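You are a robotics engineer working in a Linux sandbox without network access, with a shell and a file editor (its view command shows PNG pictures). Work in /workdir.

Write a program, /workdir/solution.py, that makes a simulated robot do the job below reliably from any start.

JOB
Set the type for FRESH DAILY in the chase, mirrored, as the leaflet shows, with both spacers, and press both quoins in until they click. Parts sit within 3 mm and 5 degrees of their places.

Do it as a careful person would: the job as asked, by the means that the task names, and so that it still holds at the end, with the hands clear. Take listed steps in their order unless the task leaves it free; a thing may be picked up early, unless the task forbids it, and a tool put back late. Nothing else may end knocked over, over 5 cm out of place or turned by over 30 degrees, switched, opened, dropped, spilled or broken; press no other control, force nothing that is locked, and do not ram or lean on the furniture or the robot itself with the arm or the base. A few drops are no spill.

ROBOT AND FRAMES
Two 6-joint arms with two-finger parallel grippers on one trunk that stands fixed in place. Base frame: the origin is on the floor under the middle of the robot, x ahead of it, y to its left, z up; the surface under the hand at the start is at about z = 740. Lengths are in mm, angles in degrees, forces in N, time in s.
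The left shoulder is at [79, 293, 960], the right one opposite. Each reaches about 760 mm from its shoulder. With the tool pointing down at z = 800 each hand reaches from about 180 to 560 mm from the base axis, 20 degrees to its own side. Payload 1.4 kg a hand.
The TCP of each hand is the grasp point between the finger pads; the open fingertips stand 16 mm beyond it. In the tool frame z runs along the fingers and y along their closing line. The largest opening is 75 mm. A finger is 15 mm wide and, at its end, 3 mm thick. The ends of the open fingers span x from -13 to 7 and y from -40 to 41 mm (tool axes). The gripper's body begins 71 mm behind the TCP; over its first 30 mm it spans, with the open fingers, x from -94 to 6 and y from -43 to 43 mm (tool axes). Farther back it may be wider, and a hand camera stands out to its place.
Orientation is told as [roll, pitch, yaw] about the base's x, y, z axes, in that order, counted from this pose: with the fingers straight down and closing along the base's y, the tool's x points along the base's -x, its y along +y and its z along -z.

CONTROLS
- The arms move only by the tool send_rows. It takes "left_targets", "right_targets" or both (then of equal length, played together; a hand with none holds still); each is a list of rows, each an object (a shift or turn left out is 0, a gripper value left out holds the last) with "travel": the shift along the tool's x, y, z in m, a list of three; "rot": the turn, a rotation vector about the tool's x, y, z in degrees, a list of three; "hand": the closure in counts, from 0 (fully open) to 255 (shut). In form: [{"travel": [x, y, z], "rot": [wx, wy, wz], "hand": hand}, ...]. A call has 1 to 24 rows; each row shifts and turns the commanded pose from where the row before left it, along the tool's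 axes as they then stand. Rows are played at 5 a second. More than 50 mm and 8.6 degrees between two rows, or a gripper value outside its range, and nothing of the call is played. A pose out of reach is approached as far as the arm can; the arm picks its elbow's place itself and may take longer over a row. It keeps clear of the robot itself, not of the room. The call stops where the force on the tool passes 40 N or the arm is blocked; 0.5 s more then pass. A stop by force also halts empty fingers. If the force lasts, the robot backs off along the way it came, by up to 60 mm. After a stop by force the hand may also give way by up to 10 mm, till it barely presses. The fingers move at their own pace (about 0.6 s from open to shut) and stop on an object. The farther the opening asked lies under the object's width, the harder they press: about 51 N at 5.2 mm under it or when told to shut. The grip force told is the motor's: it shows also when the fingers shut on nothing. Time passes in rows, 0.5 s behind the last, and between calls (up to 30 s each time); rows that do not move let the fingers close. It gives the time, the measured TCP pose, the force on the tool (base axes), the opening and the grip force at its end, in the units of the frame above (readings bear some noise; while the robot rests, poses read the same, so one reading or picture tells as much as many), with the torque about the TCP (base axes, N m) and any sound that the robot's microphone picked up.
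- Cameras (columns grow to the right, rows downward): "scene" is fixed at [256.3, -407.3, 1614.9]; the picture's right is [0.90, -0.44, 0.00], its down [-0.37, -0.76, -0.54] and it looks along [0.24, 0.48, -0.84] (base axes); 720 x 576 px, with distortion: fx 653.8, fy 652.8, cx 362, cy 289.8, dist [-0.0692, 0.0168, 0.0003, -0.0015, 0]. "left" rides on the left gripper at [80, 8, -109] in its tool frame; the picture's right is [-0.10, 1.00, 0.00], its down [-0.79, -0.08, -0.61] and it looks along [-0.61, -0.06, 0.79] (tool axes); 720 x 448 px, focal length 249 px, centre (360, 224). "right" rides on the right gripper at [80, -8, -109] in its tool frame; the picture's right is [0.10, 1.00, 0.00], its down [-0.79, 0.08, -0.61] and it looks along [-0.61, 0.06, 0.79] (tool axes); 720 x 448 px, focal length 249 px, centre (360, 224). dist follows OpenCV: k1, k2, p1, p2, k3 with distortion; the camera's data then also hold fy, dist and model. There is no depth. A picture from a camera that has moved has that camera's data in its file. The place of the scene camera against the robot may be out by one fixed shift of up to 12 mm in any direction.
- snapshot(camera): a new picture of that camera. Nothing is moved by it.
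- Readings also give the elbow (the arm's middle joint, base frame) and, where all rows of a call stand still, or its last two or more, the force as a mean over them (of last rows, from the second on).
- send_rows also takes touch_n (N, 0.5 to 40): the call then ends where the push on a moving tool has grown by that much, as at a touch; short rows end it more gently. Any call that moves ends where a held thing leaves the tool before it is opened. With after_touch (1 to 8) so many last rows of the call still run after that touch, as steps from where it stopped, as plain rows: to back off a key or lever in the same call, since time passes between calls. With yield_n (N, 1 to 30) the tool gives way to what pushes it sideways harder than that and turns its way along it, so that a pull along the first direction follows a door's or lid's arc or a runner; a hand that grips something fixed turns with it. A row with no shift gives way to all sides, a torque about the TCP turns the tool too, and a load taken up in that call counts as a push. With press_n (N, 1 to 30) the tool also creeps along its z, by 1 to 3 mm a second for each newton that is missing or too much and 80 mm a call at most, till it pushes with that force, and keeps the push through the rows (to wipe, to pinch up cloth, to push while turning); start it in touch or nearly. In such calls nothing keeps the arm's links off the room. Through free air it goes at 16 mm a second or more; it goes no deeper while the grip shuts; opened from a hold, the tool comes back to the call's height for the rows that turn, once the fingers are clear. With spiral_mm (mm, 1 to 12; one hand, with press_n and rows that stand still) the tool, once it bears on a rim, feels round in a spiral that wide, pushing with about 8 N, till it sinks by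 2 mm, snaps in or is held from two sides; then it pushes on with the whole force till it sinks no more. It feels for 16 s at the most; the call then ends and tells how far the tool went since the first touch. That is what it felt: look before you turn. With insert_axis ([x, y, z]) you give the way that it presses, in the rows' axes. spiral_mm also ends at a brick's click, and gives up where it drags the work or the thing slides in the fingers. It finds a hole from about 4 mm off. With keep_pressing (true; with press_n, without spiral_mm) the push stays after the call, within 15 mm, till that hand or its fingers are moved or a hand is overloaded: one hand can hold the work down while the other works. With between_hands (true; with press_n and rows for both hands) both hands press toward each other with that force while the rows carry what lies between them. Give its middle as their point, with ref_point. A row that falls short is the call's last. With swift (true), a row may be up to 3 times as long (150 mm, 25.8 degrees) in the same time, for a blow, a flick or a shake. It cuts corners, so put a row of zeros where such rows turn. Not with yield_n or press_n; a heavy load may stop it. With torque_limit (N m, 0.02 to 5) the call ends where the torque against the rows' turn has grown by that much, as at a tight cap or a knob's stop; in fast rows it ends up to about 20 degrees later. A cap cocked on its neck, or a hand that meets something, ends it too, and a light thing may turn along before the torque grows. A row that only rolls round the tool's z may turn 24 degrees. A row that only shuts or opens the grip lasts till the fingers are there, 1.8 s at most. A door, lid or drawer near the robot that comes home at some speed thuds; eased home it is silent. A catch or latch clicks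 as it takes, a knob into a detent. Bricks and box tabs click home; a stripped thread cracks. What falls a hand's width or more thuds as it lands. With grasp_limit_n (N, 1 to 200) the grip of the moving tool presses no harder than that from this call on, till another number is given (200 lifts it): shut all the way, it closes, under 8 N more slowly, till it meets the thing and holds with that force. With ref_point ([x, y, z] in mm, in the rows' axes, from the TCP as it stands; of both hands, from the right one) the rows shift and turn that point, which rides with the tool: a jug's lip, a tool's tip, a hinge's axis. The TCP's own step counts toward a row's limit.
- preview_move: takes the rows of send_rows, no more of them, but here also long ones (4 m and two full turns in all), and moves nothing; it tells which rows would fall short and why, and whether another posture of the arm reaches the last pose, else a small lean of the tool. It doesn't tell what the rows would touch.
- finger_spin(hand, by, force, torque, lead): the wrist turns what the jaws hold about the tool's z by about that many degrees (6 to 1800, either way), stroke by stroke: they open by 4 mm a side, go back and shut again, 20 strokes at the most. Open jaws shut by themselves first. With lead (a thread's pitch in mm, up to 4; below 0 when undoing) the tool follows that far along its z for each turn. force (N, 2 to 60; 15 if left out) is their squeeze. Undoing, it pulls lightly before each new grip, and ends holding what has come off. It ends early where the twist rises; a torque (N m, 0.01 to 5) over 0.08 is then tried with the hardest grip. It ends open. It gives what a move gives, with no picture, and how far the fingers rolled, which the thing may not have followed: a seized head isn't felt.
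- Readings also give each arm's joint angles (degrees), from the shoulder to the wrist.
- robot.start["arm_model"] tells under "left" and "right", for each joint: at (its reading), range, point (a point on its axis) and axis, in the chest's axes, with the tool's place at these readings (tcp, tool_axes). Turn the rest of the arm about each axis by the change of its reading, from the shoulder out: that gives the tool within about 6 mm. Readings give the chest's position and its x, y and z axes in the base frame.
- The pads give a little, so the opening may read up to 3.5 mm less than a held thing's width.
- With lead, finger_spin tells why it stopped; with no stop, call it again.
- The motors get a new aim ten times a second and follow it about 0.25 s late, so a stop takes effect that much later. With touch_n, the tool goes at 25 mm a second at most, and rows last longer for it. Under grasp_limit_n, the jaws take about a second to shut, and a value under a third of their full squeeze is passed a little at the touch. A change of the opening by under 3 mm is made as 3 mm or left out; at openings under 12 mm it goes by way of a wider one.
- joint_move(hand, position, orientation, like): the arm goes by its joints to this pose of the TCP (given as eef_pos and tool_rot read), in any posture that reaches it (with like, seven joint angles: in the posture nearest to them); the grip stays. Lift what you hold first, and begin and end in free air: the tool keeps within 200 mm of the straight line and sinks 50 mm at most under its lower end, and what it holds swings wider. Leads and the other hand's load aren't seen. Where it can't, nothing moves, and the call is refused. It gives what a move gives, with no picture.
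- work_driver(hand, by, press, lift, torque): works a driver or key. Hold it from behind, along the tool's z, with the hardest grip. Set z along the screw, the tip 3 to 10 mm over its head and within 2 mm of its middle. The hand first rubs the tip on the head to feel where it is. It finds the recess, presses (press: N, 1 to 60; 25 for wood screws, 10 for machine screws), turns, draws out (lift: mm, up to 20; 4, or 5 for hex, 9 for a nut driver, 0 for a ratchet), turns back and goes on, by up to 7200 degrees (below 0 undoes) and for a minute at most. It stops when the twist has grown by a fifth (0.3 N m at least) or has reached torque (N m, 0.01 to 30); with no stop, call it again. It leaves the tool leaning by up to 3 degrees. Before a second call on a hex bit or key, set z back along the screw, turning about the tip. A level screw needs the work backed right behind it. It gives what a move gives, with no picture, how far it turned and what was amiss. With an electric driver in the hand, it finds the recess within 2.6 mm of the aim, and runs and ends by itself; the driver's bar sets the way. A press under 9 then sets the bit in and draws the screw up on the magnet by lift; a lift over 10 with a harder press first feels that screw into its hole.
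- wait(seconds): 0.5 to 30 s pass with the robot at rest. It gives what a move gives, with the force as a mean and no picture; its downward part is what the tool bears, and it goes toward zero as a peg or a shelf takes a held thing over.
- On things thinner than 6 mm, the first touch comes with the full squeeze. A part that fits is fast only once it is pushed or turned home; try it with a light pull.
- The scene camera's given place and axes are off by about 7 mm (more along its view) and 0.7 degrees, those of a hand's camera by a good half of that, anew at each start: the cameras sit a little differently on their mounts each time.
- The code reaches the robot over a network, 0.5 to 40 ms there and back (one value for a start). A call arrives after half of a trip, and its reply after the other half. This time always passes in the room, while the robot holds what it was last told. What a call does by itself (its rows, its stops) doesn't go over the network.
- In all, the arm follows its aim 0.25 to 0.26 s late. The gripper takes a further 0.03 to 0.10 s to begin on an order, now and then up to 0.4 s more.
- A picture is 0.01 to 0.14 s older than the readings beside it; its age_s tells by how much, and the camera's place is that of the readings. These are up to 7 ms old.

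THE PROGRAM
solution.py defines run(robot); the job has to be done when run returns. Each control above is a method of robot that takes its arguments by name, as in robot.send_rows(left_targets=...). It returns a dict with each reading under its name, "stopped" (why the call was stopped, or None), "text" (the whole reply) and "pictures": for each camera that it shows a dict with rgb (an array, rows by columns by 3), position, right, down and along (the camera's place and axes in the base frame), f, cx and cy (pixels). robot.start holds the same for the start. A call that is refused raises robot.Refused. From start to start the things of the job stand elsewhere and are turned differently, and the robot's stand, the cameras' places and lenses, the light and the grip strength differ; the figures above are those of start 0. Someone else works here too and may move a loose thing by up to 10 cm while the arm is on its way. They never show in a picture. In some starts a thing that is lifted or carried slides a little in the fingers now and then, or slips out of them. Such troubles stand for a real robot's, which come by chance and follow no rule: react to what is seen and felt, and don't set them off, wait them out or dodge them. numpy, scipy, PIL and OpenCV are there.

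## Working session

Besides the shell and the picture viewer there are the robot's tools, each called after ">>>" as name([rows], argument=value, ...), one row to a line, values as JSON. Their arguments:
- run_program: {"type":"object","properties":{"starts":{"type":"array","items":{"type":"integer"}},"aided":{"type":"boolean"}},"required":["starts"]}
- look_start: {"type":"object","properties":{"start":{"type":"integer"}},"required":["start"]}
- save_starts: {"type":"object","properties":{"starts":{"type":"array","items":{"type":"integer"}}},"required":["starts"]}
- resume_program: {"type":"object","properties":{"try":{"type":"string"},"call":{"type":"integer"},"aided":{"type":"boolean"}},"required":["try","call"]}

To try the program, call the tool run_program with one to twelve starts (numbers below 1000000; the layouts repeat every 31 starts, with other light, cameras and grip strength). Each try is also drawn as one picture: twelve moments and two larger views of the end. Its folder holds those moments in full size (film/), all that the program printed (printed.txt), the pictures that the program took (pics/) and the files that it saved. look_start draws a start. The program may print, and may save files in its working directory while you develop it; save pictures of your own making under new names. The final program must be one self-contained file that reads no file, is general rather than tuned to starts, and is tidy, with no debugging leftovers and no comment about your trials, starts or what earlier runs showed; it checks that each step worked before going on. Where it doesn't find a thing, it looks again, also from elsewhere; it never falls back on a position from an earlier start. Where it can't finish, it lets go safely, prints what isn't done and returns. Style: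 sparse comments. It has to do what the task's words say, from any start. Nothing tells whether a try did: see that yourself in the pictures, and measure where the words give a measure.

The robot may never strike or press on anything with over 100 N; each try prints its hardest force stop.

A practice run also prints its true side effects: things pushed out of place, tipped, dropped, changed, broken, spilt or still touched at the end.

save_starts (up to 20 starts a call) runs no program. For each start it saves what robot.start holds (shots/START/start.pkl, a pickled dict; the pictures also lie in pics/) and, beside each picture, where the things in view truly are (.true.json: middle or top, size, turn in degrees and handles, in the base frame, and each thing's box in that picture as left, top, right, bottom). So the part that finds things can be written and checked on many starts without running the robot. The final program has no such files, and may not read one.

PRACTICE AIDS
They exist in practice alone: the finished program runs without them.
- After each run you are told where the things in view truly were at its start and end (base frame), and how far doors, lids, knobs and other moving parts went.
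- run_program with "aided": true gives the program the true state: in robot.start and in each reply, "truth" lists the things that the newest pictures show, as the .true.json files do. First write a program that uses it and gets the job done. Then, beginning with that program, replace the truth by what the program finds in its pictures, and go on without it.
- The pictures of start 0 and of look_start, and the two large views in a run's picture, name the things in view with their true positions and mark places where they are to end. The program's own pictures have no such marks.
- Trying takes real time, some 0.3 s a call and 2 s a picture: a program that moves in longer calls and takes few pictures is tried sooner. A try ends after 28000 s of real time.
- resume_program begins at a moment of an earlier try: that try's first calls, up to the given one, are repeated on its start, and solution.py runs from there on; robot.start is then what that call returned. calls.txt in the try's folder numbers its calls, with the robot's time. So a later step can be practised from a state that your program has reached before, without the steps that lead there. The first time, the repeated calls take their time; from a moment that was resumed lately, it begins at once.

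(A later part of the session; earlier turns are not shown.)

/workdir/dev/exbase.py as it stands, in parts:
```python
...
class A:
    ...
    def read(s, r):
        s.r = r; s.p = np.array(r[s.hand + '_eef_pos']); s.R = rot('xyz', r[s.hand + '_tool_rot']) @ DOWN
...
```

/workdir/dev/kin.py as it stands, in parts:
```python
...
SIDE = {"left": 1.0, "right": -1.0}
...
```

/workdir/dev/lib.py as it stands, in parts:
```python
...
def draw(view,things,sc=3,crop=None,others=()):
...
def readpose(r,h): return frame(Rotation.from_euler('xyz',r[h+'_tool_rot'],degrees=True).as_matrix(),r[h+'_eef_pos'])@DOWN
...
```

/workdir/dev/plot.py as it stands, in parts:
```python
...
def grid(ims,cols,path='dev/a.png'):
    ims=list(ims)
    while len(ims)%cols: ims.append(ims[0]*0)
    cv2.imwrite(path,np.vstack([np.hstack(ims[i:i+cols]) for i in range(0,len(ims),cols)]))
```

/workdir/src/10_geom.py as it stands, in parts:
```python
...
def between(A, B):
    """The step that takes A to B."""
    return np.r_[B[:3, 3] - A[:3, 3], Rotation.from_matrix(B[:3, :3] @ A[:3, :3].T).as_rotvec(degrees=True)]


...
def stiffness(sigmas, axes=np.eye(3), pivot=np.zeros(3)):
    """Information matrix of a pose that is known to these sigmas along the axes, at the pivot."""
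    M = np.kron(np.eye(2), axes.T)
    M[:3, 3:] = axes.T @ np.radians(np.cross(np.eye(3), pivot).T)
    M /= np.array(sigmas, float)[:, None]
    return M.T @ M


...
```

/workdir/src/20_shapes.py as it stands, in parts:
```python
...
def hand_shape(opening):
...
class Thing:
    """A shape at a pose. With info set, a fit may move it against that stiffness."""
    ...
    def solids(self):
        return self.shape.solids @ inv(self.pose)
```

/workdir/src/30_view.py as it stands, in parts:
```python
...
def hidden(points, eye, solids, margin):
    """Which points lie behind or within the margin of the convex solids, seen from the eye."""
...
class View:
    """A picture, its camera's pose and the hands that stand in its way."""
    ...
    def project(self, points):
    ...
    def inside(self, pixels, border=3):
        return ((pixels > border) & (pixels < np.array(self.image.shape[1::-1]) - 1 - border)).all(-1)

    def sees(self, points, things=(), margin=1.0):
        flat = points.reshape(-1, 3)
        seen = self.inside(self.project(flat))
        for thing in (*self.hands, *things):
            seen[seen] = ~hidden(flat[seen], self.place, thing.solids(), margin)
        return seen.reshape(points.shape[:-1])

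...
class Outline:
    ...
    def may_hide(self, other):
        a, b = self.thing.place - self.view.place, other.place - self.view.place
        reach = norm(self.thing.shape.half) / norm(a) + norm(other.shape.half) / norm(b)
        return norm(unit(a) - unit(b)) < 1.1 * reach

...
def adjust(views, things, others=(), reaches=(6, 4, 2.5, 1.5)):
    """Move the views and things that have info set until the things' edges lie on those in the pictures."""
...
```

```bash
cd /workdir; cat src/20_shapes.py; cat src/30_view.py
```

```text
# ---------------------------------------------------------------- shapes

WOOD, RED, DARK, BRIGHT = range(4)


def planes_of(lo, hi):
    return np.c_[np.vstack([np.eye(3), -np.eye(3)]), np.r_[-np.array(hi), lo]]


class Shape:
    """Edge samples to match with pictures, and convex solids that hide what lies behind them."""

    def __init__(self, half=(0, 0, 0), symmetries=()):
        self.half = np.array(half, float)
        self.symmetries = [np.eye(4)] + [turn(axis, 180) for axis in symmetries]
        self.points, self.tangents = np.zeros((0, 3)), np.zeros((0, 3))
        self.normals, self.across = np.zeros((0, 2, 3)), np.zeros((0, 2, 3))
        self.material, self.weights = np.zeros(0, int), np.zeros((0, 3))
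        self.solids = np.zeros((0, 6, 4))

    def add_samples(self, points, **values):
        """across leads over the two faces at an edge; weights are for the first, the second or both in view."""
        for name, value in dict(values, points=points).items():
            old = getattr(self, name)
            setattr(self, name, np.concatenate([old, np.broadcast_to(value, (len(points),) + old.shape[1:])]))

    def add_edge(self, a, b, normals, across, material, weights):
        a, b = np.array(a, float), np.array(b, float)
        length = norm(b - a)
        count = max(1, int((length - 1) / 2.5))
        along = length / 2 + (np.arange(count) - (count - 1) / 2) * 2.5
        self.add_samples(a + along[:, None] * unit(b - a), tangents=unit(b - a), normals=normals,
                         across=across, material=material, weights=weights)

    def add_solid(self, planes):
        self.solids = np.concatenate([self.solids, [planes]])

    def add_box(self, lo, hi, material, crease):
        self.add_solid(planes_of(lo, hi))
        ends, axes = np.array([lo, hi], float), np.eye(3)
        size = ends[1] - ends[0]
        for (i, j), si, sj in itertools.product(((0, 1), (0, 2), (1, 2)), (0, 1), (0, 1)):
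            edge = ends.copy()
            edge[:, i], edge[:, j] = ends[si, i], ends[sj, j]
            n, m = axes[i] * (2 * si - 1), axes[j] * (2 * sj - 1)
            self.add_edge(*edge, (n, m), (-m * size[j], -n * size[i]), material, (1, 1, crease))
        return self


def arc(x, y, rx, ry, start, end):
    return [(x + rx * np.cos(a), y + ry * np.sin(a)) for a in np.radians(np.linspace(start, end, 25))]


def stem(x):
    return [(x, -15), (x, 15)]


# Each letter's block width and the middle lines of its strokes, as seen on the block (mirrored).
TYPE_CASE = {
    "F": (22, [stem(6.5), [(9, 12.5), (-9, 12.5)], [(9, 0), (-6, 0)]]),
    "R": (26, [stem(8.5), [(11, 12.5), *arc(-1, 6.25, 7.5, 6.25, 90, 270), (11, 0)], [(0, 0), (-9.5, -14)]]),
    "E": (24, [stem(7.5), [(10, 12.5), (-10, 12.5)], [(10, 0), (-7, 0)], [(10, -12.5), (-10, -12.5)]]),
    "S": (24, [arc(0, 6.25, 7.5, 6.25, 150, -90), arc(0, -6.25, 7.5, 6.25, 90, 330)]),
    "H": (28, [stem(9.5), stem(-9.5), [(12, 0), (-12, 0)]]),
    "D": (27, [stem(9), [(11.5, 12.5), *arc(3, 0, 12, 12.5, 90, 270), (11.5, -12.5)]]),
    "A": (30, [[(0, 14.3), (11, -14.3)], [(0, 14.3), (-11, -14.3)], [(7, -5), (-7, -5)]]),
    "I": (15, [stem(0)]),
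    "L": (22, [stem(6.5), [(9, -12.5), (-9, -12.5)]]),
    "Y": (30, [[(0, 0), (0, -15)], [(0, -1), (11.3, 14.3)], [(0, -1), (-11.3, 14.3)]]),
    "P": (26, [stem(8.5), [(11, 12.5), *arc(-1, 5.5, 7.5, 7, 90, 270), (11, -1.5)]]),
    "T": (26, [stem(0), [(11, 12.5), (-11, 12.5)]]),
}
RELIEF = 3.0


def glyph_picture(strokes):
    """The glyph at 10 pixels a millimetre; columns run along the block's x and rows along its y."""
    picture = np.zeros((481, 481), np.uint8)
    for stroke in strokes:
        line = np.array(stroke, float)[:, ::-1] * [1, -1]
        steps = unit(np.diff(line, axis=0))
        side = unit(np.vstack([steps, steps[-1:]]) + np.vstack([steps[:1], steps]))[:, ::-1] * [2.5, -2.5]
        outline = np.vstack([line + side, (line - side)[::-1]])
        cv2.fillPoly(picture, [np.int32(np.round((outline + 24) * 160))], 1, shift=4)
    return picture


def letter_shape(name):
    width, strokes = TYPE_CASE[name]
    shape = Shape((18, width / 2, 14), "z" if name in "SHI" else "")
    shape.add_box(-shape.half, shape.half - RELIEF * UP, WOOD, 0.7)
    shape.glyph = glyph_picture(strokes)
    for contour in cv2.findContours(shape.glyph, cv2.RETR_LIST, cv2.CHAIN_APPROX_NONE)[0]:
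        line = np.c_[contour[:, 0] / 10 - 24, np.full(len(contour), 14.0)]
        ahead, behind = unit(np.roll(line, -10, 0) - line), unit(line - np.roll(line, 10, 0))
        keep = np.flatnonzero((ahead * behind).sum(1) > 0.93)[::16]
        tangents = unit(ahead + behind)[keep]
        outward = np.cross(UP, tangents)
        for sign in (1, -1):
            face = np.broadcast_to(sign * UP, outward.shape)
            shape.add_samples(line[keep] - (sign < 0) * RELIEF * UP, tangents=tangents,
                              normals=np.stack([face, outward], 1), across=np.stack([-outward, -face], 1) * 5,
                              material=RED, weights=(1, 0.5, 0) if sign > 0 else (0, 0.7, 0))
    return shape


def bar_shape(half, material):
    shape = Shape(half, "xyz")
    return shape.add_box(-shape.half, shape.half, material, 0.6)


BOSS = 1.5


def quoin_shape():
    shape = Shape((19, 9, 12), "z")
    return shape.add_box(-shape.half, shape.half - BOSS * UP, BRIGHT, 1)


BED, RIM = 7.0, 17.0
CHASE_OUT, CHASE_IN = (63.5, 97.4), (47.5, 81.3)
END_NOTCH, SIDE_NOTCH = (9.8, 88.0), (53.3, -46.7, -62.5)


def chase_shape():
    (a, b), (c, d), (e, f), (g, h, k) = CHASE_OUT, CHASE_IN, END_NOTCH, SIDE_NOTCH
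    shape = Shape((a, b, RIM))
    walls = [(0, f, b), (e, d, b), (c, h, b), (g, -b, b), (c, -b, k), (0, -b, -d)]
    for (x, y0, y1), s in itertools.product(walls, (1, -1)):
        shape.add_solid(planes_of((min(s * x, s * a), y0, 0), (max(s * x, s * a), y1, RIM)))
    inner = [(e, f), (e, d), (c, d), (c, h), (g, h), (g, k), (c, k), (c, -d)]
    inner += [(-x, y) for x, y in reversed(inner)]
    for outline in ([(a, b), (-a, b), (-a, -b), (a, -b)], inner):
        for p, q in zip(outline, outline[1:] + outline[:1]):
            out = np.cross(unit(np.r_[np.subtract(q, p), 0]), UP)
            shape.add_edge((*p, RIM), (*q, RIM), (UP, out), (-10 * out, -10 * UP), DARK,
                           (1, 0, 0.2 if outline is inner else 0.8))
            if outline is inner:
                shape.add_edge((*p, BED), (*q, BED), (-UP, out), (-10 * out, 10 * UP), DARK, (0, 0.8, 0))
    return shape


SHAPES = {name: letter_shape(name) for name in TYPE_CASE}
SHAPES.update({"long spacer": bar_shape((9, 65.5, 6.5), BRIGHT), "short spacer": bar_shape((51, 7, 6.5), DARK),
               "quoin": quoin_shape(), "chase": chase_shape()})

# Sections of a finger in tool axes: z, x of its front and back, y of its pad and outside from the opening.
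FINGER = np.array([[16, 5.5, -5.4, 0, 1.6], [10, 5.5, -11, 0, 2.8], [4, 5.5, -16.5, 0, 3.9],
                   [-6, 5.5, -25.6, 0, 6.2], [-13, 5.5, -32, 0, 9.1], [-29, 5.5, -46.8, 0.8, 16],
                   [-44, 5.5, -68, 1.8, 23.5], [-58, 5.5, -94, 2.7, 31]])


def hand_shape(opening):
    shape = Shape()
    shape.add_solid(planes_of((-94, -48, -190), (7, 48, -58)))
    for side in (1, -1):
        z, front, back, pad, outside = FINGER.T
        pad, outside = side * (opening / 2 + pad), side * (opening / 2 + outside)
        rails = [np.c_[front, pad, z], np.c_[front, outside, z], np.c_[back, outside, z], np.c_[back, pad, z]]
        for i in range(len(FINGER) - 1):
            ring = np.array([rail[i] for rail in rails])
            runs = np.array([rail[i + 1] for rail in rails]) - ring
            sides = np.roll(ring, -1, 0) - ring
            normals = unit(side * np.cross(runs, sides))
            shape.add_solid(np.vstack([np.c_[normals, -(normals * ring).sum(1)], (0, 0, 1, -z[i]), (0, 0, -1, z[i + 1])]))
            for k in (1, 3) if i < 5 else (1,):
                shape.add_edge(ring[k], ring[k] + runs[k], normals[[k - 1, k]], (-sides[k - 1], sides[k]), DARK, (1, 0, 0))
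            if i == 0:
                for k in (0, 3):
                    shape.add_edge(ring[k], ring[k] + sides[k], (normals[k], UP), (runs[k], -normals[k]), DARK, (1, 0, 0))
    return shape


class Thing:
    """A shape at a pose. With info set, a fit may move it against that stiffness."""

    def __init__(self, kind, pose, shape=None):
        self.kind, self.pose, self.shape = kind, pose, shape or SHAPES[kind]
        self.info = None
        self.support = self.seen = 0.0

    @property
    def place(self):
        return self.pose[:3, 3]

    def solids(self):
        return self.shape.solids @ inv(self.pose)


# ---------------------------------------------------------------- pictures and model fitting

TABLE_COLOUR = np.array([100.0, 60.0, 45.0], np.float32)
CONTRAST = np.array([[0.35, 0.45, 0.2], [0.9, -1.8, 0.9], [0.8, 0, -0.8]], np.float32) / TABLE_COLOUR


def tones(colour):
    """Redness, warmth and brightness of colours that are balanced on the table."""
    r, g, b = np.moveaxis(np.log(np.maximum(colour, 0) + 3), -1, 0)
    return r - 2 * g + b, r - b, g - np.log(63)


def likeness(colour, material):
    red, warm, light = tones(colour)
    if material == WOOD:
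        return ramp(red, 0.22, -0.02) * ramp(warm, 0.2, 0.6)
    if material == RED:
        return ramp(red, 0.15, 0.9)
    if material == DARK:
        return ramp(warm, 0.65, 0.2) * ramp(light, 1.0, 0.0)
    return ramp(light, -0.2, 0.9) * ramp(warm, 0.8, 0.35)


def colour_balance(rgb):
    colour = cv2.blur(rgb.astype(np.float32), (3, 3))[::3, ::3].reshape(-1, 3)
    red, warm, _ = tones(colour)
    table = colour[(warm > 0.4) & (red > 0) & (red < 0.5)]
    return TABLE_COLOUR / np.median(table, 0) if len(table) > 500 else np.ones(3, np.float32)


def sample(image, pixels):
    grid = np.ascontiguousarray(pixels, np.float32).reshape(len(pixels), -1, 2)
    values = cv2.remap(image, grid, None, cv2.INTER_LINEAR, borderMode=cv2.BORDER_REPLICATE)
    return values.reshape(pixels.shape[:-1] + image.shape[2:])


def hidden(points, eye, solids, margin):
    """Which points lie behind or within the margin of the convex solids, seen from the eye."""
    result = np.zeros(len(points), bool)
    for planes in solids:
        at_eye = planes[:, :3] @ eye + planes[:, 3] - margin
        at_points = planes[:, :3] @ points.T + planes[:, 3:] - margin
        near = np.flatnonzero((at_points[at_eye > 0] < 0).all(0))
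        if len(near):
            a, b = at_points[:, near], at_eye[:, None]
            crossing = a / (a - b + 1e-9)
            result[near] |= np.where(a > 0, crossing, 0).max(0) < np.where(b > 0, crossing, 1).min(0)
    return result


class View:
    """A picture, its camera's pose and the hands that stand in its way."""

    def __init__(self, picture, balance=None):
        own = colour_balance(picture["rgb"])
        balance = own if balance is None else balance * own[1] / balance[1]
        self.image = cv2.GaussianBlur(picture["rgb"] * balance.astype(np.float32), (0, 0), 0.6)
        axes = np.array([picture["right"], picture["down"], picture["along"]]).T
        self.pose = frame(Rotation.from_matrix(axes).as_matrix(), picture["position"])
        self.focal = np.array([picture["f"], picture.get("fy", picture["f"])])
        self.centre = np.array([picture["cx"], picture["cy"]]) - 0.5
        self.distortion = picture.get("dist")
        self.hands = []
        self.info = None

    @property
    def place(self):
        return self.pose[:3, 3]

    def project(self, points):
        local = (points - self.place) @ self.pose[:3, :3]
        flat = np.clip(local[..., :2] / np.maximum(local[..., 2:], 1e-3), -3, 3)
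        if self.distortion is not None:
            k1, k2, p1, p2, k3 = self.distortion
            r = (flat ** 2).sum(-1, keepdims=True)
            flat = flat * (1 + r * (k1 + r * (k2 + r * k3)) + 2 * flat @ [[p2], [p1]]) + r * [p2, p1]
        return flat * self.focal + self.centre

    def inside(self, pixels, border=3):
        return ((pixels > border) & (pixels < np.array(self.image.shape[1::-1]) - 1 - border)).all(-1)

    def sees(self, points, things=(), margin=1.0):
        flat = points.reshape(-1, 3)
        seen = self.inside(self.project(flat))
        for thing in (*self.hands, *things):
            seen[seen] = ~hidden(flat[seen], self.place, thing.solids(), margin)
        return seen.reshape(points.shape[:-1])

    def colours(self, points):
        return sample(self.image, self.project(points))

    def sharpness(self, point):
        """Pixels to a level millimetre at the point, the worse way."""
        pixels = self.project(point + np.array([[0, 0, 0], [1, 0, 0], [0, 1, 0]]))
        return np.linalg.svd(pixels[1:] - pixels[0], compute_uv=False)[1]


class Outline:
    """The edges of one thing that one view shows."""

    def __init__(self, view, thing, others):
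        self.view, self.thing = view, thing
        shape, R = thing.shape, thing.pose[:3, :3]
        points = carry(thing.pose, shape.points)
        facing = np.einsum("nfk,nk->nf", shape.normals, (view.place - points) @ R) > 0
        case = facing @ [1, 2] - 1
        upward = shape.normals @ R[2]
        rows = np.arange(len(points))
        face = np.where(case == 2, upward.argmax(1), case)
        weight = np.where(case < 0, 0, shape.weights[rows, case])
        weight[(case == 2) & (upward.max(1) < 0.7)] = 0
        if thing.kind == "quoin":
            weight[upward[rows, face] < 0.3] *= 0.3  # its upright faces mirror the table
        keep = weight > 0
        keep[keep] = ~hidden(points[keep], view.place, thing.solids(), -0.1)
        near = [o for o in others if o is not thing and self.may_hide(o)]
        keep[keep] = view.inside(view.project(points[keep])) if thing in view.hands else view.sees(points[keep], near)
        points, rows, face, weight = points[keep], rows[keep], face[keep], weight[keep]
        self.points, self.tangents, self.material = shape.points[rows], shape.tangents[rows], shape.material[rows]
        self.crease = case[rows] == 2
        pixels = view.project(points)
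        run = view.project(points + self.tangents @ R.T) - pixels
        normal = unit(run)[:, ::-1] * [1, -1]
        first, second = (((view.project(points + 0.1 * shape.across[rows, f] @ R.T) - pixels) * normal).sum(1) * 10
                         for f in (face, 1 - face))
        self.outward = -np.sign(first)
        narrow = np.where(self.crease, np.minimum(abs(first), abs(second)), abs(first))
        clear = np.where((self.material == RED) | (thing in view.hands), 1, 0.1 + 0.9 * ramp(narrow, 1.5, 4))
        self.weight = weight * clear * np.minimum(1, norm(run))

    def may_hide(self, other):
        a, b = self.thing.place - self.view.place, other.place - self.view.place
        reach = norm(self.thing.shape.half) / norm(a) + norm(other.shape.half) / norm(b)
        return norm(unit(a) - unit(b)) < 1.1 * reach

    def search(self, reach):
        """Find each edge in the picture within so many pixels of where it should be."""
        view, pose = self.view, self.thing.pose
        pixels = view.project(carry(pose, self.points))
        run = unit(view.project(carry(pose, self.points + 0.1 * self.tangents)) - pixels)
        self.normal = run[:, ::-1] * [1, -1] * self.outward[:, None]
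        offsets = np.arange(-reach - 2, reach + 2.1, 0.5)
        line = pixels[:, None] + self.normal[:, None] * offsets[:, None]
        profile = sum(sample(view.image, line + run[:, None] * along) for along in (-1.5, -0.5, 0.5, 1.5)) / 4
        contrast = profile @ CONTRAST.T
        slope = norm(contrast[:, 4:-2] - contrast[:, 2:-4])
        like = np.zeros(profile.shape[:2])
        for material in np.unique(self.material):
            like[self.material == material] = likeness(profile[self.material == material], material)
        light = np.log(contrast[..., 0] + 0.1)
        step = np.where(self.crease[:, None], (light[:, :-8] - light[:, 8:]) * (0.2 + like[:, :-8]),
                        like[:, :-8] - like[:, 8:] + 0.15 * like[:, :-8])
        before, peak, after = slope[:, :-2], slope[:, 1:-1], slope[:, 2:]
        quality = (peak >= before) * (peak > after) * np.sqrt(peak / (contrast[:, 4:-4, 0] + 0.3)) * np.clip(step, 0, 0.7)
        best = np.arange(len(pixels)), np.argmax(quality * np.exp(-(offsets[4:-4] / reach) ** 2), 1)
        before, peak, after = before[best], peak[best], after[best]
        offset = offsets[4:-4][best[1]] + np.clip(0.25 * (after - before) / (2 * peak - before - after + 1e-6), -1, 1)
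        self.found = pixels + self.normal * offset[:, None]
        self.trust = ramp(quality[best], 0.02, 0.2)

    def misses(self, points):
        return ((self.view.project(points) - self.found) * self.normal).sum(-1)


def adjust(views, things, others=(), reaches=(6, 4, 2.5, 1.5)):
    """Move the views and things that have info set until the things' edges lie on those in the pictures."""
    free = [x for x in (*views, *things) if x.info is not None]
    slot = {x: slice(6 * i, 6 * i + 6) for i, x in enumerate(free)}
    priors = {x: x.pose for x in free}
    outlines = []
    for count, reach in enumerate(reaches):
        if count in (0, len(reaches) - 2):
            outlines = [Outline(view, thing, [*things, *others]) for view in views for thing in things]
            outlines = [o for o in outlines if len(o.points)]
        for outline in outlines:
            outline.search(reach)
        for scale in (0.5, 0.3, 0.25) if free else ():
            H, g = np.zeros((6 * len(free),) * 2), np.zeros(6 * len(free))
            for x in free:
                H[slot[x], slot[x]], g[slot[x]] = x.info, x.info @ between(priors[x], x.pose)
            for o in outlines:
                points = carry(o.thing.pose, o.points)
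                miss, *nudged = o.misses(points + 0.01 * np.eye(4, 3, -1)[:, None])
                slope = (nudged - miss).T * 100
                weight = o.weight * o.trust / (1 + (miss / (scale * reach)) ** 2) ** 2 / max(1, reach / 3)
                parts = [(slot[x], sign * np.c_[slope, np.radians(np.cross(points - x.place, slope))])
                         for x, sign in ((o.thing, 1), (o.view, -1)) if x in slot]
                for a, A in parts:
                    g[a] += A.T @ (weight * miss)
                    for b, B in parts:
                        H[a, b] += A.T @ (weight[:, None] * B)
            step = -np.linalg.solve(H, g)
            for x in free:
                x.pose = moved(x.pose, step[slot[x]])
    for thing in things:
        own = [o for o in outlines if o.thing is thing]
        thing.seen = sum(o.weight.sum() for o in own)
        hits = sum(o.weight @ ((abs(o.misses(carry(thing.pose, o.points))) < 0.8) & (o.trust > 0.15)) for o in own)
        thing.support = hits / max(thing.seen, 1e-6)
    for x in free:
        x.info = None
```

```bash
cd /workdir; cat dev/lib.py; cat dev/exbase.py; cat dev/mont.py; cat dev/plot.py; ls -lt dev | head -20
```

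```text
import glob,pickle,json,sys,time
sys.path.insert(0,'/workdir/dev')
for _f in sorted(glob.glob('/workdir/src/*.py')): exec(compile(open(_f).read(),_f,'exec'))
np.set_printoptions(suppress=True,precision=2,linewidth=200)
from plot import grid,panel
def draw(view,things,sc=3,crop=None,others=()):
    im=cv2.resize((view.image*[1,1.05,1.05])[...,::-1].clip(0,255).astype(np.uint8),None,fx=sc,fy=sc,interpolation=cv2.INTER_CUBIC)
    for t in things:
        o=Outline(view,t,[*things,*others])
        if not len(o.points): continue
        o.search(1.5);P=carry(t.pose,o.points);m=o.misses(P)
        for u,w,tr,e in zip(view.project(P),o.weight,o.trust,m):
            cv2.circle(im,tuple(int(round(a)) for a in((u+.5)*sc-.5)),1 if w>.3 else 0,(0,255,0) if abs(e)<.8 and tr>.15 else (255,0,255),-1)
    if crop: im=im[int(crop[1]*sc):int(crop[3]*sc),int(crop[0]*sc):int(crop[2]*sc)]
    return im
def readpose(r,h): return frame(Rotation.from_euler('xyz',r[h+'_tool_rot'],degrees=True).as_matrix(),r[h+'_eef_pos'])@DOWN
def kind_of(n): return n.split()[1].upper() if n.startswith('letter') else {'spring quoin':'quoin'}.get(n,n)
def true_thing(t):
    k=kind_of(t['name'])
    if k not in SHAPES: return None
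    T=shift(*t['centre'][:2],np.mean(t['foot_top_z']))@turn('z',t['yaw']+90)
    if k=='quoin' and t['tilt']>45: T=T@turn('x',-90)
    return Thing(k,T)
import pickle, time, os
np.set_printoptions(suppress=True, precision=1, linewidth=200)
LOG = []; VERB = False
class A:
    def __init__(s, robot, hand):
        s.robot, s.hand = robot, hand
        s.read(robot.start); s.cp, s.cR = s.p.copy(), s.R.copy()
    def read(s, r):
        s.r = r; s.p = np.array(r[s.hand + '_eef_pos']); s.R = rot('xyz', r[s.hand + '_tool_rot']) @ DOWN
    def go(s, p, R, hand=None, **kw):
        p = np.array(p, float)
        w = logrot(s.cR.T @ R)
        n = int(max(1, np.ceil(np.linalg.norm(p - s.cp) / 35), np.ceil(np.degrees(np.linalg.norm(w)) / 8)))
        rows = []
        for i in range(n):
            Ri = s.cR @ rotvec(w * i / n)
            rows.append(dict(travel=list(Ri.T @ (p - s.cp) / n / 1000), rot=list(np.degrees(w) / n)))
            if hand is not None: rows[-1]['hand'] = hand
        t = time.time()
        for i in range(0, n, 24):
            r = s.robot.send_rows(**{s.hand + '_targets': rows[i:i + 24]}, **kw)
        s.cp, s.cR = p, R
        s.read(r)
        if VERB: print(s.hand, p, 'err', s.p - p, np.degrees(logrot(s.R @ R.T)), 'F', r[s.hand + '_force'], r['stopped'], r['clock'], list(r.get('pictures', {})), round(time.time() - t, 2), ik(s.hand, p, R)[0] - np.delete(r[s.hand + '_joint angles'], 2))
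        return r
    def snap(s):
        t = time.time()
        r = s.robot.snapshot(camera=s.hand); r['read'] = s.r; LOG.append(r)
        return r


    def q(s): return ik(s.hand, s.p, s.R)[0]
    def rows(s, qs, hand=None):
        rows = []
        for q in qs:
            p, R = fk(s.hand, q)
            w = logrot(s.cR.T @ R)
            n = int(max(1, np.ceil(np.linalg.norm(p - s.cp) / 49), np.ceil(np.degrees(np.linalg.norm(w)) / 8.5)))
            for i in range(n):
                rows.append(dict(travel=list((s.cR @ rotvec(w * i / n)).T @ (p - s.cp) / n / 1000), rot=list(np.degrees(w) / n)))
            s.cp, s.cR = p, R
        r = s.robot.send_rows(**{s.hand + '_targets': rows}); s.read(r)
        return r

import sys,cv2,pickle,numpy as np
log=pickle.load(open(sys.argv[1],'rb'))
idx=[int(a) for a in sys.argv[2].split(',')]
cols=int(sys.argv[3]) if len(sys.argv)>3 else 2
sc=float(sys.argv[4]) if len(sys.argv)>4 else 1
crop=[int(a) for a in sys.argv[5].split(',')] if len(sys.argv)>5 else None
ims=[]
for i in idx:
    im=list(log[i]['pictures'].values())[0]['rgb'][:(576 if crop else 448),:,::-1].copy()
    if crop: im=im[crop[1]:crop[3],crop[0]:crop[2]]
    im=cv2.resize(im,None,fx=sc,fy=sc,interpolation=cv2.INTER_CUBIC)
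    cv2.putText(im,str(i),(5,20),0,0.7,(0,255,255),2); ims.append(im)
while len(ims)%cols: ims.append(ims[0]*0)
cv2.imwrite('dev/a.png',np.vstack([np.hstack(ims[i:i+cols]) for i in range(0,len(ims),cols)]))
import cv2,numpy as np
COL=[(200,0,0),(0,0,220),(0,150,0),(200,0,200),(0,150,200),(100,100,100)]
def panel(series,title='',w=330,h=260,line=True):
    im=np.full((h,w,3),255,np.uint8)
    xs=np.concatenate([np.asarray(s[0],float) for s in series]);ys=np.concatenate([np.asarray(s[1],float) for s in series])
    x0,x1,y0,y1=xs.min(),xs.max()+1e-9,ys.min(),ys.max()+1e-9
    f=lambda x,y:(int(40+(x-x0)/(x1-x0)*(w-50)),int(h-20-(y-y0)/(y1-y0)*(h-40)))
    for t in np.linspace(0,1,5):
        y=y0+t*(y1-y0);x=x0+t*(x1-x0)
        cv2.line(im,f(x0,y),f(x1,y),(225,)*3);cv2.line(im,f(x,y0),f(x,y1),(225,)*3)
        cv2.putText(im,f'{y:.2f}',(0,f(x0,y)[1]+4),0,.35,(0,0,0));cv2.putText(im,f'{x:.1f}',(f(x,y0)[0]-14,h-5),0,.35,(0,0,0))
    for k,(x,y) in enumerate(series):
        pts=[f(a,b) for a,b in zip(x,y)]
        for p in pts: cv2.circle(im,p,2,COL[k%6],-1)
        if line: cv2.polylines(im,[np.array(pts)],False,COL[k%6])
    cv2.putText(im,title,(45,13),0,.45,(0,0,0))
    return im
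def grid(ims,cols,path='dev/a.png'):
    ims=list(ims)
    while len(ims)%cols: ims.append(ims[0]*0)
    cv2.imwrite(path,np.vstack([np.hstack(ims[i:i+cols]) for i in range(0,len(ims),cols)]))
total 222548
-rw-r--r-- 1 agent agent   1441819 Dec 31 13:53 a.png
-rw-r--r-- 1 agent agent       663 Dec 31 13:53 t.py
-rw-r--r-- 1 agent agent      1362 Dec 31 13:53 lib.py
-rw-r--r-- 1 agent agent 207368276 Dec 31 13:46 glyphs.pkl
-rw-r--r-- 1 agent agent      2153 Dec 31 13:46 glyph.py
-rw-r--r-- 1 agent agent       729 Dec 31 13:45 mont.py
-rw-r--r-- 1 agent agent      2694 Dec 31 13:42 ex3.py
-rw-r--r-- 1 agent agent      3986 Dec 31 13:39 ba2.py
-rw-r--r-- 1 agent agent      2100 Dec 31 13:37 poses5.pkl
-rw-r--r-- 1 agent agent      4821 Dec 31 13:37 ba.py
-rw-r--r-- 1 agent agent      1186 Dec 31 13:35 plot.py
-rw-r--r-- 1 agent agent       989 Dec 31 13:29 ex2.py
-rw-r--r-- 1 agent agent      2006 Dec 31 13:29 exbase.py
-rw-r--r-- 1 agent agent      1906 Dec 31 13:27 kin.py
-rw-r--r-- 1 agent agent      1465 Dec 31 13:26 meas.py
-rw-r--r-- 1 agent agent   1339564 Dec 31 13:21 b.png
-rw-r--r-- 1 agent agent      3217 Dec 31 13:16 ex1.py
-rw-r--r-- 1 agent agent      1095 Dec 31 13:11 rect.py
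-rw-r--r-- 1 agent agent       696 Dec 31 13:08 kin0.py
```

View /workdir/start0/pics/000_scene.png

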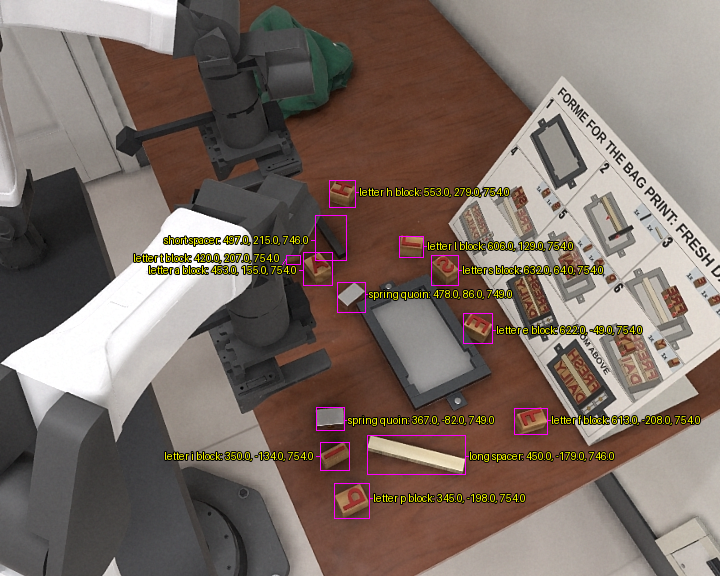

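```bash
cd /workdir; cat dev/t.py; cat dev/ex3.py; cat dev/glyph.py; cat shots/0/pics/000_scene.true.json | head -c 1500; python3 dev/mont.py runs/005_start28/log.pkl 0,3,6,9,14,18 2 1
```

```text
from lib import *
out=[];ims=[]
for s in range(31):
  d=pickle.load(open(f'shots/{s}/start.pkl','rb'))
  for h in SIDE:
    T=readpose(d,h);q=np.delete(d[h+'_joint angles'],2)
    if s==0: print(between(T,forward(SIDE[h],q)),inverse(SIDE[h],T)[0]-q)
    v=View(d['pictures'][h]);v.pose=inv(T)@v.pose;m0=v.pose
    hand=Thing('hand',np.eye(4),hand_shape(75.0));v.hands=[hand];v.info=stiffness([3,3,3,.3,.3,.3])
    adjust([v],[hand],reaches=(14,10,6,4,2.5,1.5));out.append(np.r_[between(m0,v.pose),hand.support])
    if s in (0,) : ims.append(draw(v,[hand],3.5,(150,170,580,340)))
out=np.array(out);print(out[::2].mean(0),out[1::2].mean(0),out.std(0));grid(ims,1)
def feasible(h, p, R, m=15):
    q, mg = ik(h, np.array(p, float), R)
    return mg > m and (q > LIMITS[:, 0] + 5).all() and (q < LIMITS[:, 1] - 5).all()

def jm(a, p, R):
    t = time.time()
    r = a.robot.joint_move(hand=a.hand, position=list(map(float, p)), orientation=list(Rotation.from_matrix(R @ DOWN).as_euler('xyz', degrees=True)))
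    a.cp, a.cR = np.array(p, float), R; a.read(r)
    print('jm', r['stopped'], r['clock'], round(time.time() - t, 2), ik(a.hand, a.cp, R)[0] - a.q(), r['text'][:80].replace('\n', '|'))

def run(robot):
    L, R = A(robot, 'left'), A(robot, 'right')
    truth = robot.start['truth']
    L.go([250, 450, 950], DOWN)
    c = robot.start['pictures']['scene']; al = np.array(c['along']); P = c['position'] + 230 * al
    for ax in (0, 1):
        best = None
        for sg in (1, -1):
            for a in range(0, 360, 10):
                z = np.cos(np.radians(a)) * c['right'] + np.sin(np.radians(a)) * c['down']
                M = np.array([sg * al, np.cross(z, sg * al), z]).T if ax == 0 else np.array([np.cross(sg * al, z), sg * al, z]).T
                M = Rotation.from_matrix(M).as_matrix(); p = P + 25 * z
                if feasible('right', p, M):
                    cost = abs(ik('right', p, M)[0] - [0, 0, 70, 0, 90, 0]).sum()
                    if best is None or cost < best[0]: best = (cost, p, M)
        print(best)
        try:
            jm(R, best[1], best[2])
        except robot.Refused as e:
            print(e); continue
        for h in (0, 170, 255):
            R.go(best[1], best[2], hand=h); R.go(best[1], best[2], hand=h)
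            r = robot.snapshot(camera='scene'); r['read'] = R.r; LOG.append(r); print(h, R.r['right_grip_width'])
    jm(R, [300, -420, 950], DOWN)
    jm(R, [300, -420, 950], DOWN)
    jm(R, [302, -420, 950], DOWN)
    R.go([300, -420, 950], DOWN, hand=0)
    for a in (R, L):
        for t in truth:
            c = np.array(t['centre'])
            if not ('letter' in t['name'] or 'quoin' in t['name']) or (c[1] > 0) != (a is L): continue
            az = np.degrees(np.arctan2(c[1] - 300 * SIDE[a.hand], c[0] - 60))
            for dy in (-50, 0, 50):
                for tilt in (0, 10, 20, 30):
                    M = rot('z', az) @ rot('y', -tilt) @ rot('z', dy) @ DOWN
                    p = np.r_[c[:2], 768] + M @ [-35, 0, -40]; p[2] = 805
                    if feasible(a.hand, p, M):
                        a.go(p + [0, 0, 25], M); a.go(p, M); a.snap()['thing'] = t; break
        a.go([300, 420 * SIDE[a.hand], 950], DOWN)
        for h in (0, 85, 170, 255):
            a.go(a.cp, DOWN, hand=h); a.go(a.cp, DOWN, hand=h); a.snap()
    pickle.dump(LOG, open('log.pkl', 'wb'))
from ba import *
log=pickle.load(open('runs/008_start0/log.pkl','rb'))
S=12
def rect(img,R,p,z,S=S,hw=20,hh=22):
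    X,Y=np.meshgrid((np.arange(2*hw*S)+.5)/S-hw,hh-(np.arange(2*hh*S)+.5)/S)
    return sample(img,proj(R,p,np.stack([X,Y,X*0+z],-1)))
out={};q=[]
for l in log:
    if 'thing' not in l: continue
    t=l['thing'];c=list(l['pictures'].values())[0];img=c['rgb'].astype(np.float32)
    Ro=rot('z',t['yaw']);po=np.r_[t['centre'][:2],740]
    R0=Ro.T@np.array([c['right'],c['down'],c['along']]).T;p0=Ro.T@(c['position']-po)
    if 'quoin' in t['name']: q.append(rect(img,R0,p0,18,6,40,44));continue
    w=t['size'][0]/2
    r=rect(img,R0,p0,27,2,35,35);red=(r[...,0]*r[...,2]>2.0*r[...,1]**2).astype(np.uint8)
    n,lab,st,ce=cv2.connectedComponentsWithStats(red);k=1+st[1:,4].argmax()
    p0=p0-[(st[k,0]+st[k,2]/2)/2-35,35-(st[k,1]+st[k,3]/2)/2,0]
    C=np.array([(w,18,26),(-w,18,26),(-w,-18,26),(w,-18,26)]);P=[];T=[]
    for i in range(4):
        for a,b in((C[i],C[(i+1)%4]),(C[i],C[i]*[1,1,0])):
            L=np.linalg.norm(b-a)
            for s in np.linspace(1.5/L,1-1.5/L,int(L)): P.append(a+s*(b-a));T.append((b-a)/L)
    P=np.array(P);T=np.array(T);ok=~hidden(P,p0,np.array([[(-w,-18,0),(w,18,26)]]));P=P[ok];T=T[ok]
    x=np.zeros(6);c0=np.array([0,0,26.])
    pose=lambda x:(rotvec(x[:3])@R0,rotvec(x[:3])@(p0-c0)+c0+x[3:])
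    for rr in (5,3,2,2):
        uv,n,wt=measure(img[...,[0,0,2]],*pose(x),P,T,rr)
        x=least_squares(lambda x:np.r_[((proj(*pose(x),P)-uv)*n).sum(1)*wt,x[:3]*15,x[3:]*.02],x,loss='cauchy',f_scale=rr/5).x
    out.setdefault(t['name'].split()[1].upper(),[]).append((rect(img,*pose(x),28),pose(x),img,w))
pickle.dump(out,open('dev/glyphs.pkl','wb'))
ims=[]
for k,v in out.items():
    im=np.mean([a[0] for a in v],0)[...,::-1].clip(0,255).astype(np.uint8).copy()
    for g in range(-20,21,5):
        for h in range(-20,21,5): cv2.circle(im,((20+g)*S,(22-h)*S),1,(255,255,255),-1)
    ims.append(im)
from plot import grid
grid([cv2.resize(i,None,fx=.65,fy=.65,interpolation=cv2.INTER_AREA) for i in ims+[a[...,::-1].clip(0,255).astype(np.uint8) for a in q]],6)
print({k:len(v) for k,v in out.items()})
{"time_s": 0.0, "things": [{"name": "letter f block", "centre": [613.0, -208.0, 754.0], "size": [22.0, 36.0, 28.0], "yaw": 80.0, "tilt": 0, "foot_top_z": [740.0, 768.0], "box": [514, 408, 547, 434]}, {"name": "letter r block", "centre": [339.0, 213.0, 754.0], "size": [26.0, 36.0, 28.0], "yaw": -100.0, "tilt": 0, "foot_top_z": [740.0, 768.0]}, {"name": "letter e block", "centre": [622.0, -49.0, 754.0], "size": [24.0, 36.0, 28.0], "yaw": 31.0, "tilt": 0, "foot_top_z": [740.0, 768.0], "box": [463, 313, 492, 343]}, {"name": "letter s block", "centre": [632.0, 64.0, 754.0], "size": [24.0, 36.0, 28.0], "yaw": 12.0, "tilt": 0, "foot_top_z": [740.0, 768.0], "box": [431, 255, 458, 285]}, {"name": "letter h block", "centre": [553.0, 279.0, 754.0], "size": [28.0, 36.0, 28.0], "yaw": 42.0, "tilt": 0, "foot_top_z": [740.0, 768.0], "box": [329, 180, 355, 207]}, {"name": "letter d block", "centre": [382.0, 155.0, 754.0], "size": [27.0, 36.0, 28.0], "yaw": -64.0, "tilt": 0, "foot_top_z": [740.0, 768.0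]}, {"name": "letter a block", "centre": [453.0, 155.0, 754.0], "size": [30.0, 36.0, 28.0], "yaw": 8.0, "tilt": 0, "foot_top_z": [740.0, 768.0], "box": [303, 252, 332, 285]}, {"name": "letter i block", "centre": [350.0, -134.0, 754.0], "size": [15.0, 36.0, 28.0], "yaw": 93.0, "tilt": 0, "foot_top_z": [740.0, 768.0], "box": [320, 442, 349, 470]}, {"name": "letter l block", "centre": [606.0, 129.0, 754.0], "size": [22.0, 36.0, 28.0], "yaw": -124.0, "tilt": 0, "foot_top_z": [740.0, 768.0], "box": [
```

View /workdir/dev/a.png

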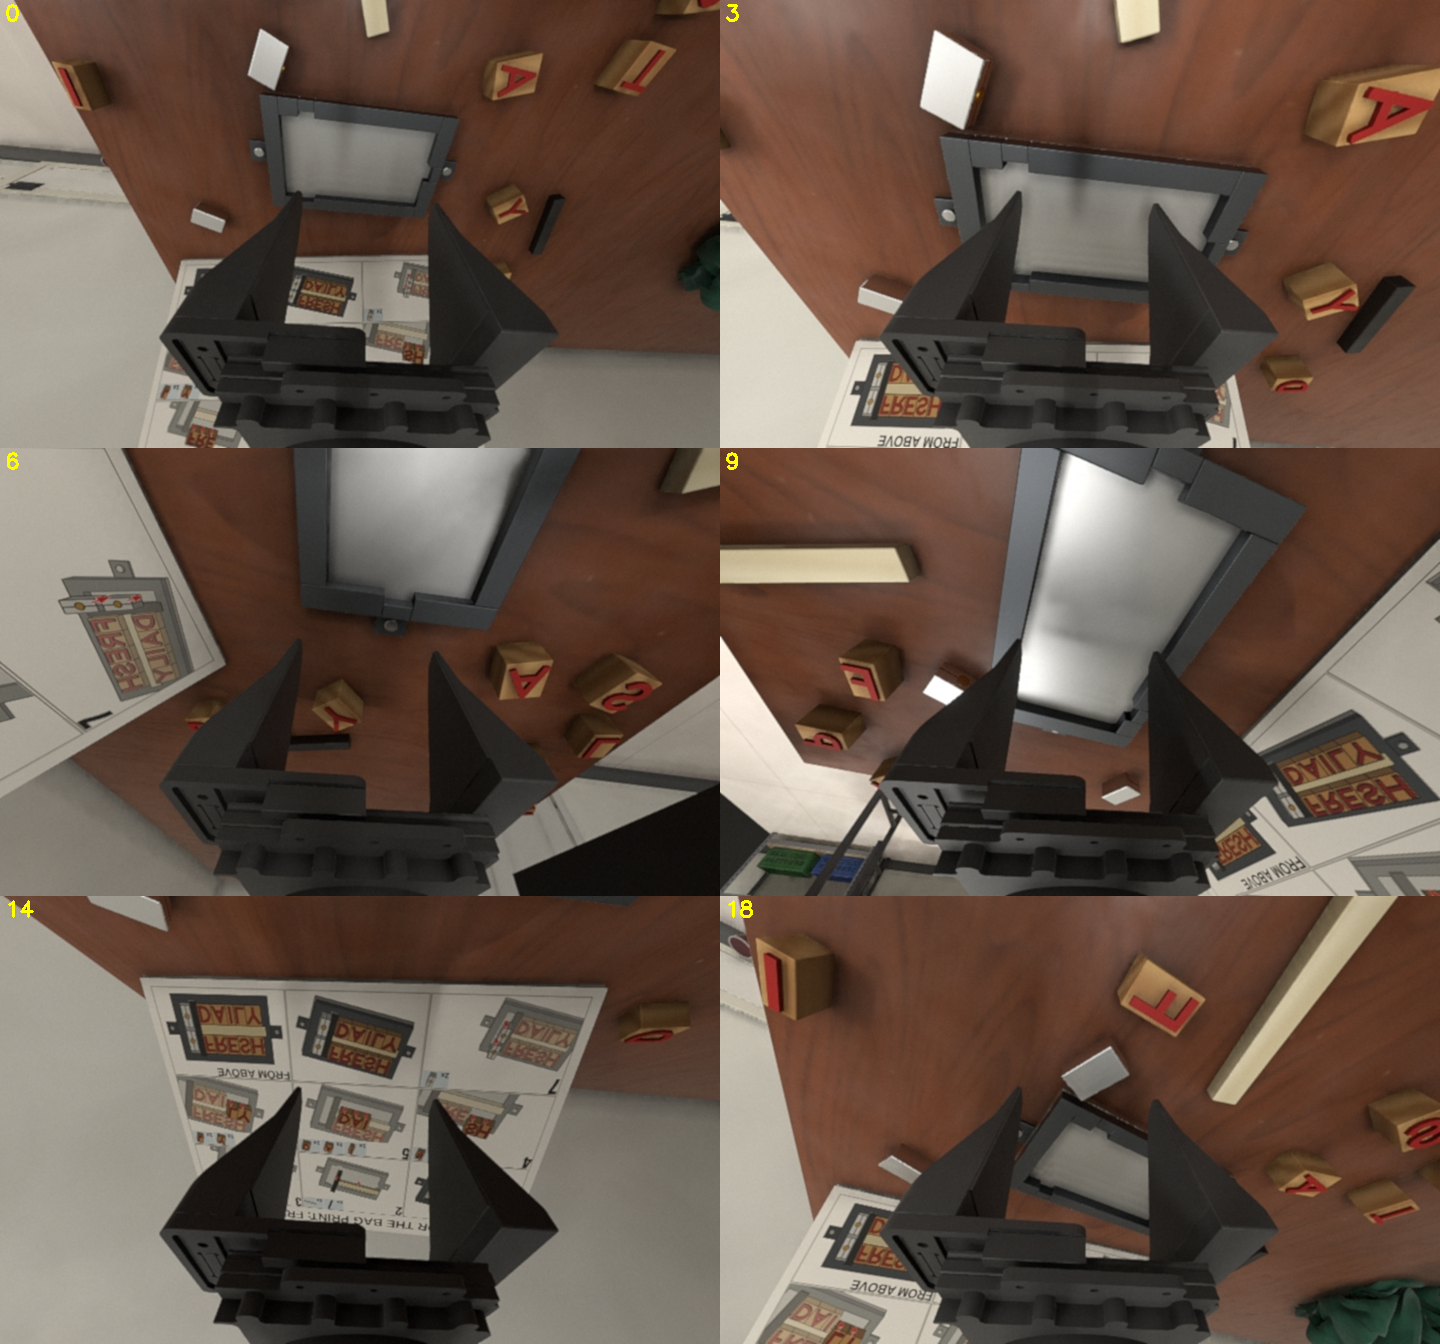

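```bash
cd /workdir; rm dev/glyphs.pkl; python3 - <<'E'
import re
s=open('src/30_view.py').read()
s=s.replace("""        keep[keep] = ~hidden(points[keep], view.place, thing.solids(), -0.1)
        near = [o for o in others if o is not thing and self.may_hide(o)]
        keep[keep] = view.inside(view.project(points[keep])) if thing in view.hands else view.sees(points[keep], near)
""","""        if thing not in view.hands:
            keep[keep] = ~hidden(points[keep], view.place, thing.solids(), -0.1)
            keep[keep] = view.sees(points[keep], [o for o in others if o is not thing and self.may_hide(o)])
""")
open('src/30_view.py','w').write(s)
E
cat > dev/t.py <<'E'
from lib import *
import lib
from scipy.optimize import least_squares
cams=[]
for s in range(31):
  d=pickle.load(open(f'shots/{s}/start.pkl','rb'))
  for h in SIDE:
    v=View(d['pictures'][h]);v.pose=inv(readpose(d,h))@v.pose;cams.append((v.pose,[(v,75.)]))
log=pickle.load(open('runs/008_start0/log.pkl','rb'))
for h in SIDE:
    L=[l for l in log if 'thing' not in l and h in l['pictures']];vs=[]
    for l in L[:3]:
        v=View(l['pictures'][h]);v.pose=inv(readpose(l['read'],h))@v.pose;vs.append((v,l['read'][h+'_grip_width']))
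    cams.append((v.pose,vs));print([w for v,w in vs])
def fit(m0,vs,first):
    v,w=vs[0];v.pose=m0
    hand=Thing('hand',np.eye(4),hand_shape(w));v.hands=[hand];v.info=stiffness([3,3,3,.3,.3,.3])
    adjust([v],[hand],reaches=(14,10,6,4,2.5,1.5))
    for u,_ in vs: u.pose=v.pose
    return np.r_[between(m0,v.pose),hand.support]
out=np.array([fit(m,vs,1) for m,vs in cams]);print(out[::2].mean(0),out[1::2].mean(0),out.std(0))
ims=[]
for m,vs in cams[-2:]:
    for v,w in vs:
        hand=Thing('hand',np.eye(4),hand_shape(w));v.hands=[hand];ims.append(draw(v,[hand],2,(150,170,580,340)))
grid([ims[i] for i in (0,3,1,4,2,5)],2)
E
python3 dev/t.py
```

```text
[75.1, 50.0, 25.2]
[74.7, 49.6, 24.8]
[-0.24  0.87  1.4  -0.04 -0.01 -0.    0.43] [-0.31  0.31  1.18 -0.   -0.02 -0.01  0.43] [2.83 2.02 1.63 0.05 0.05 0.06 0.07]
```

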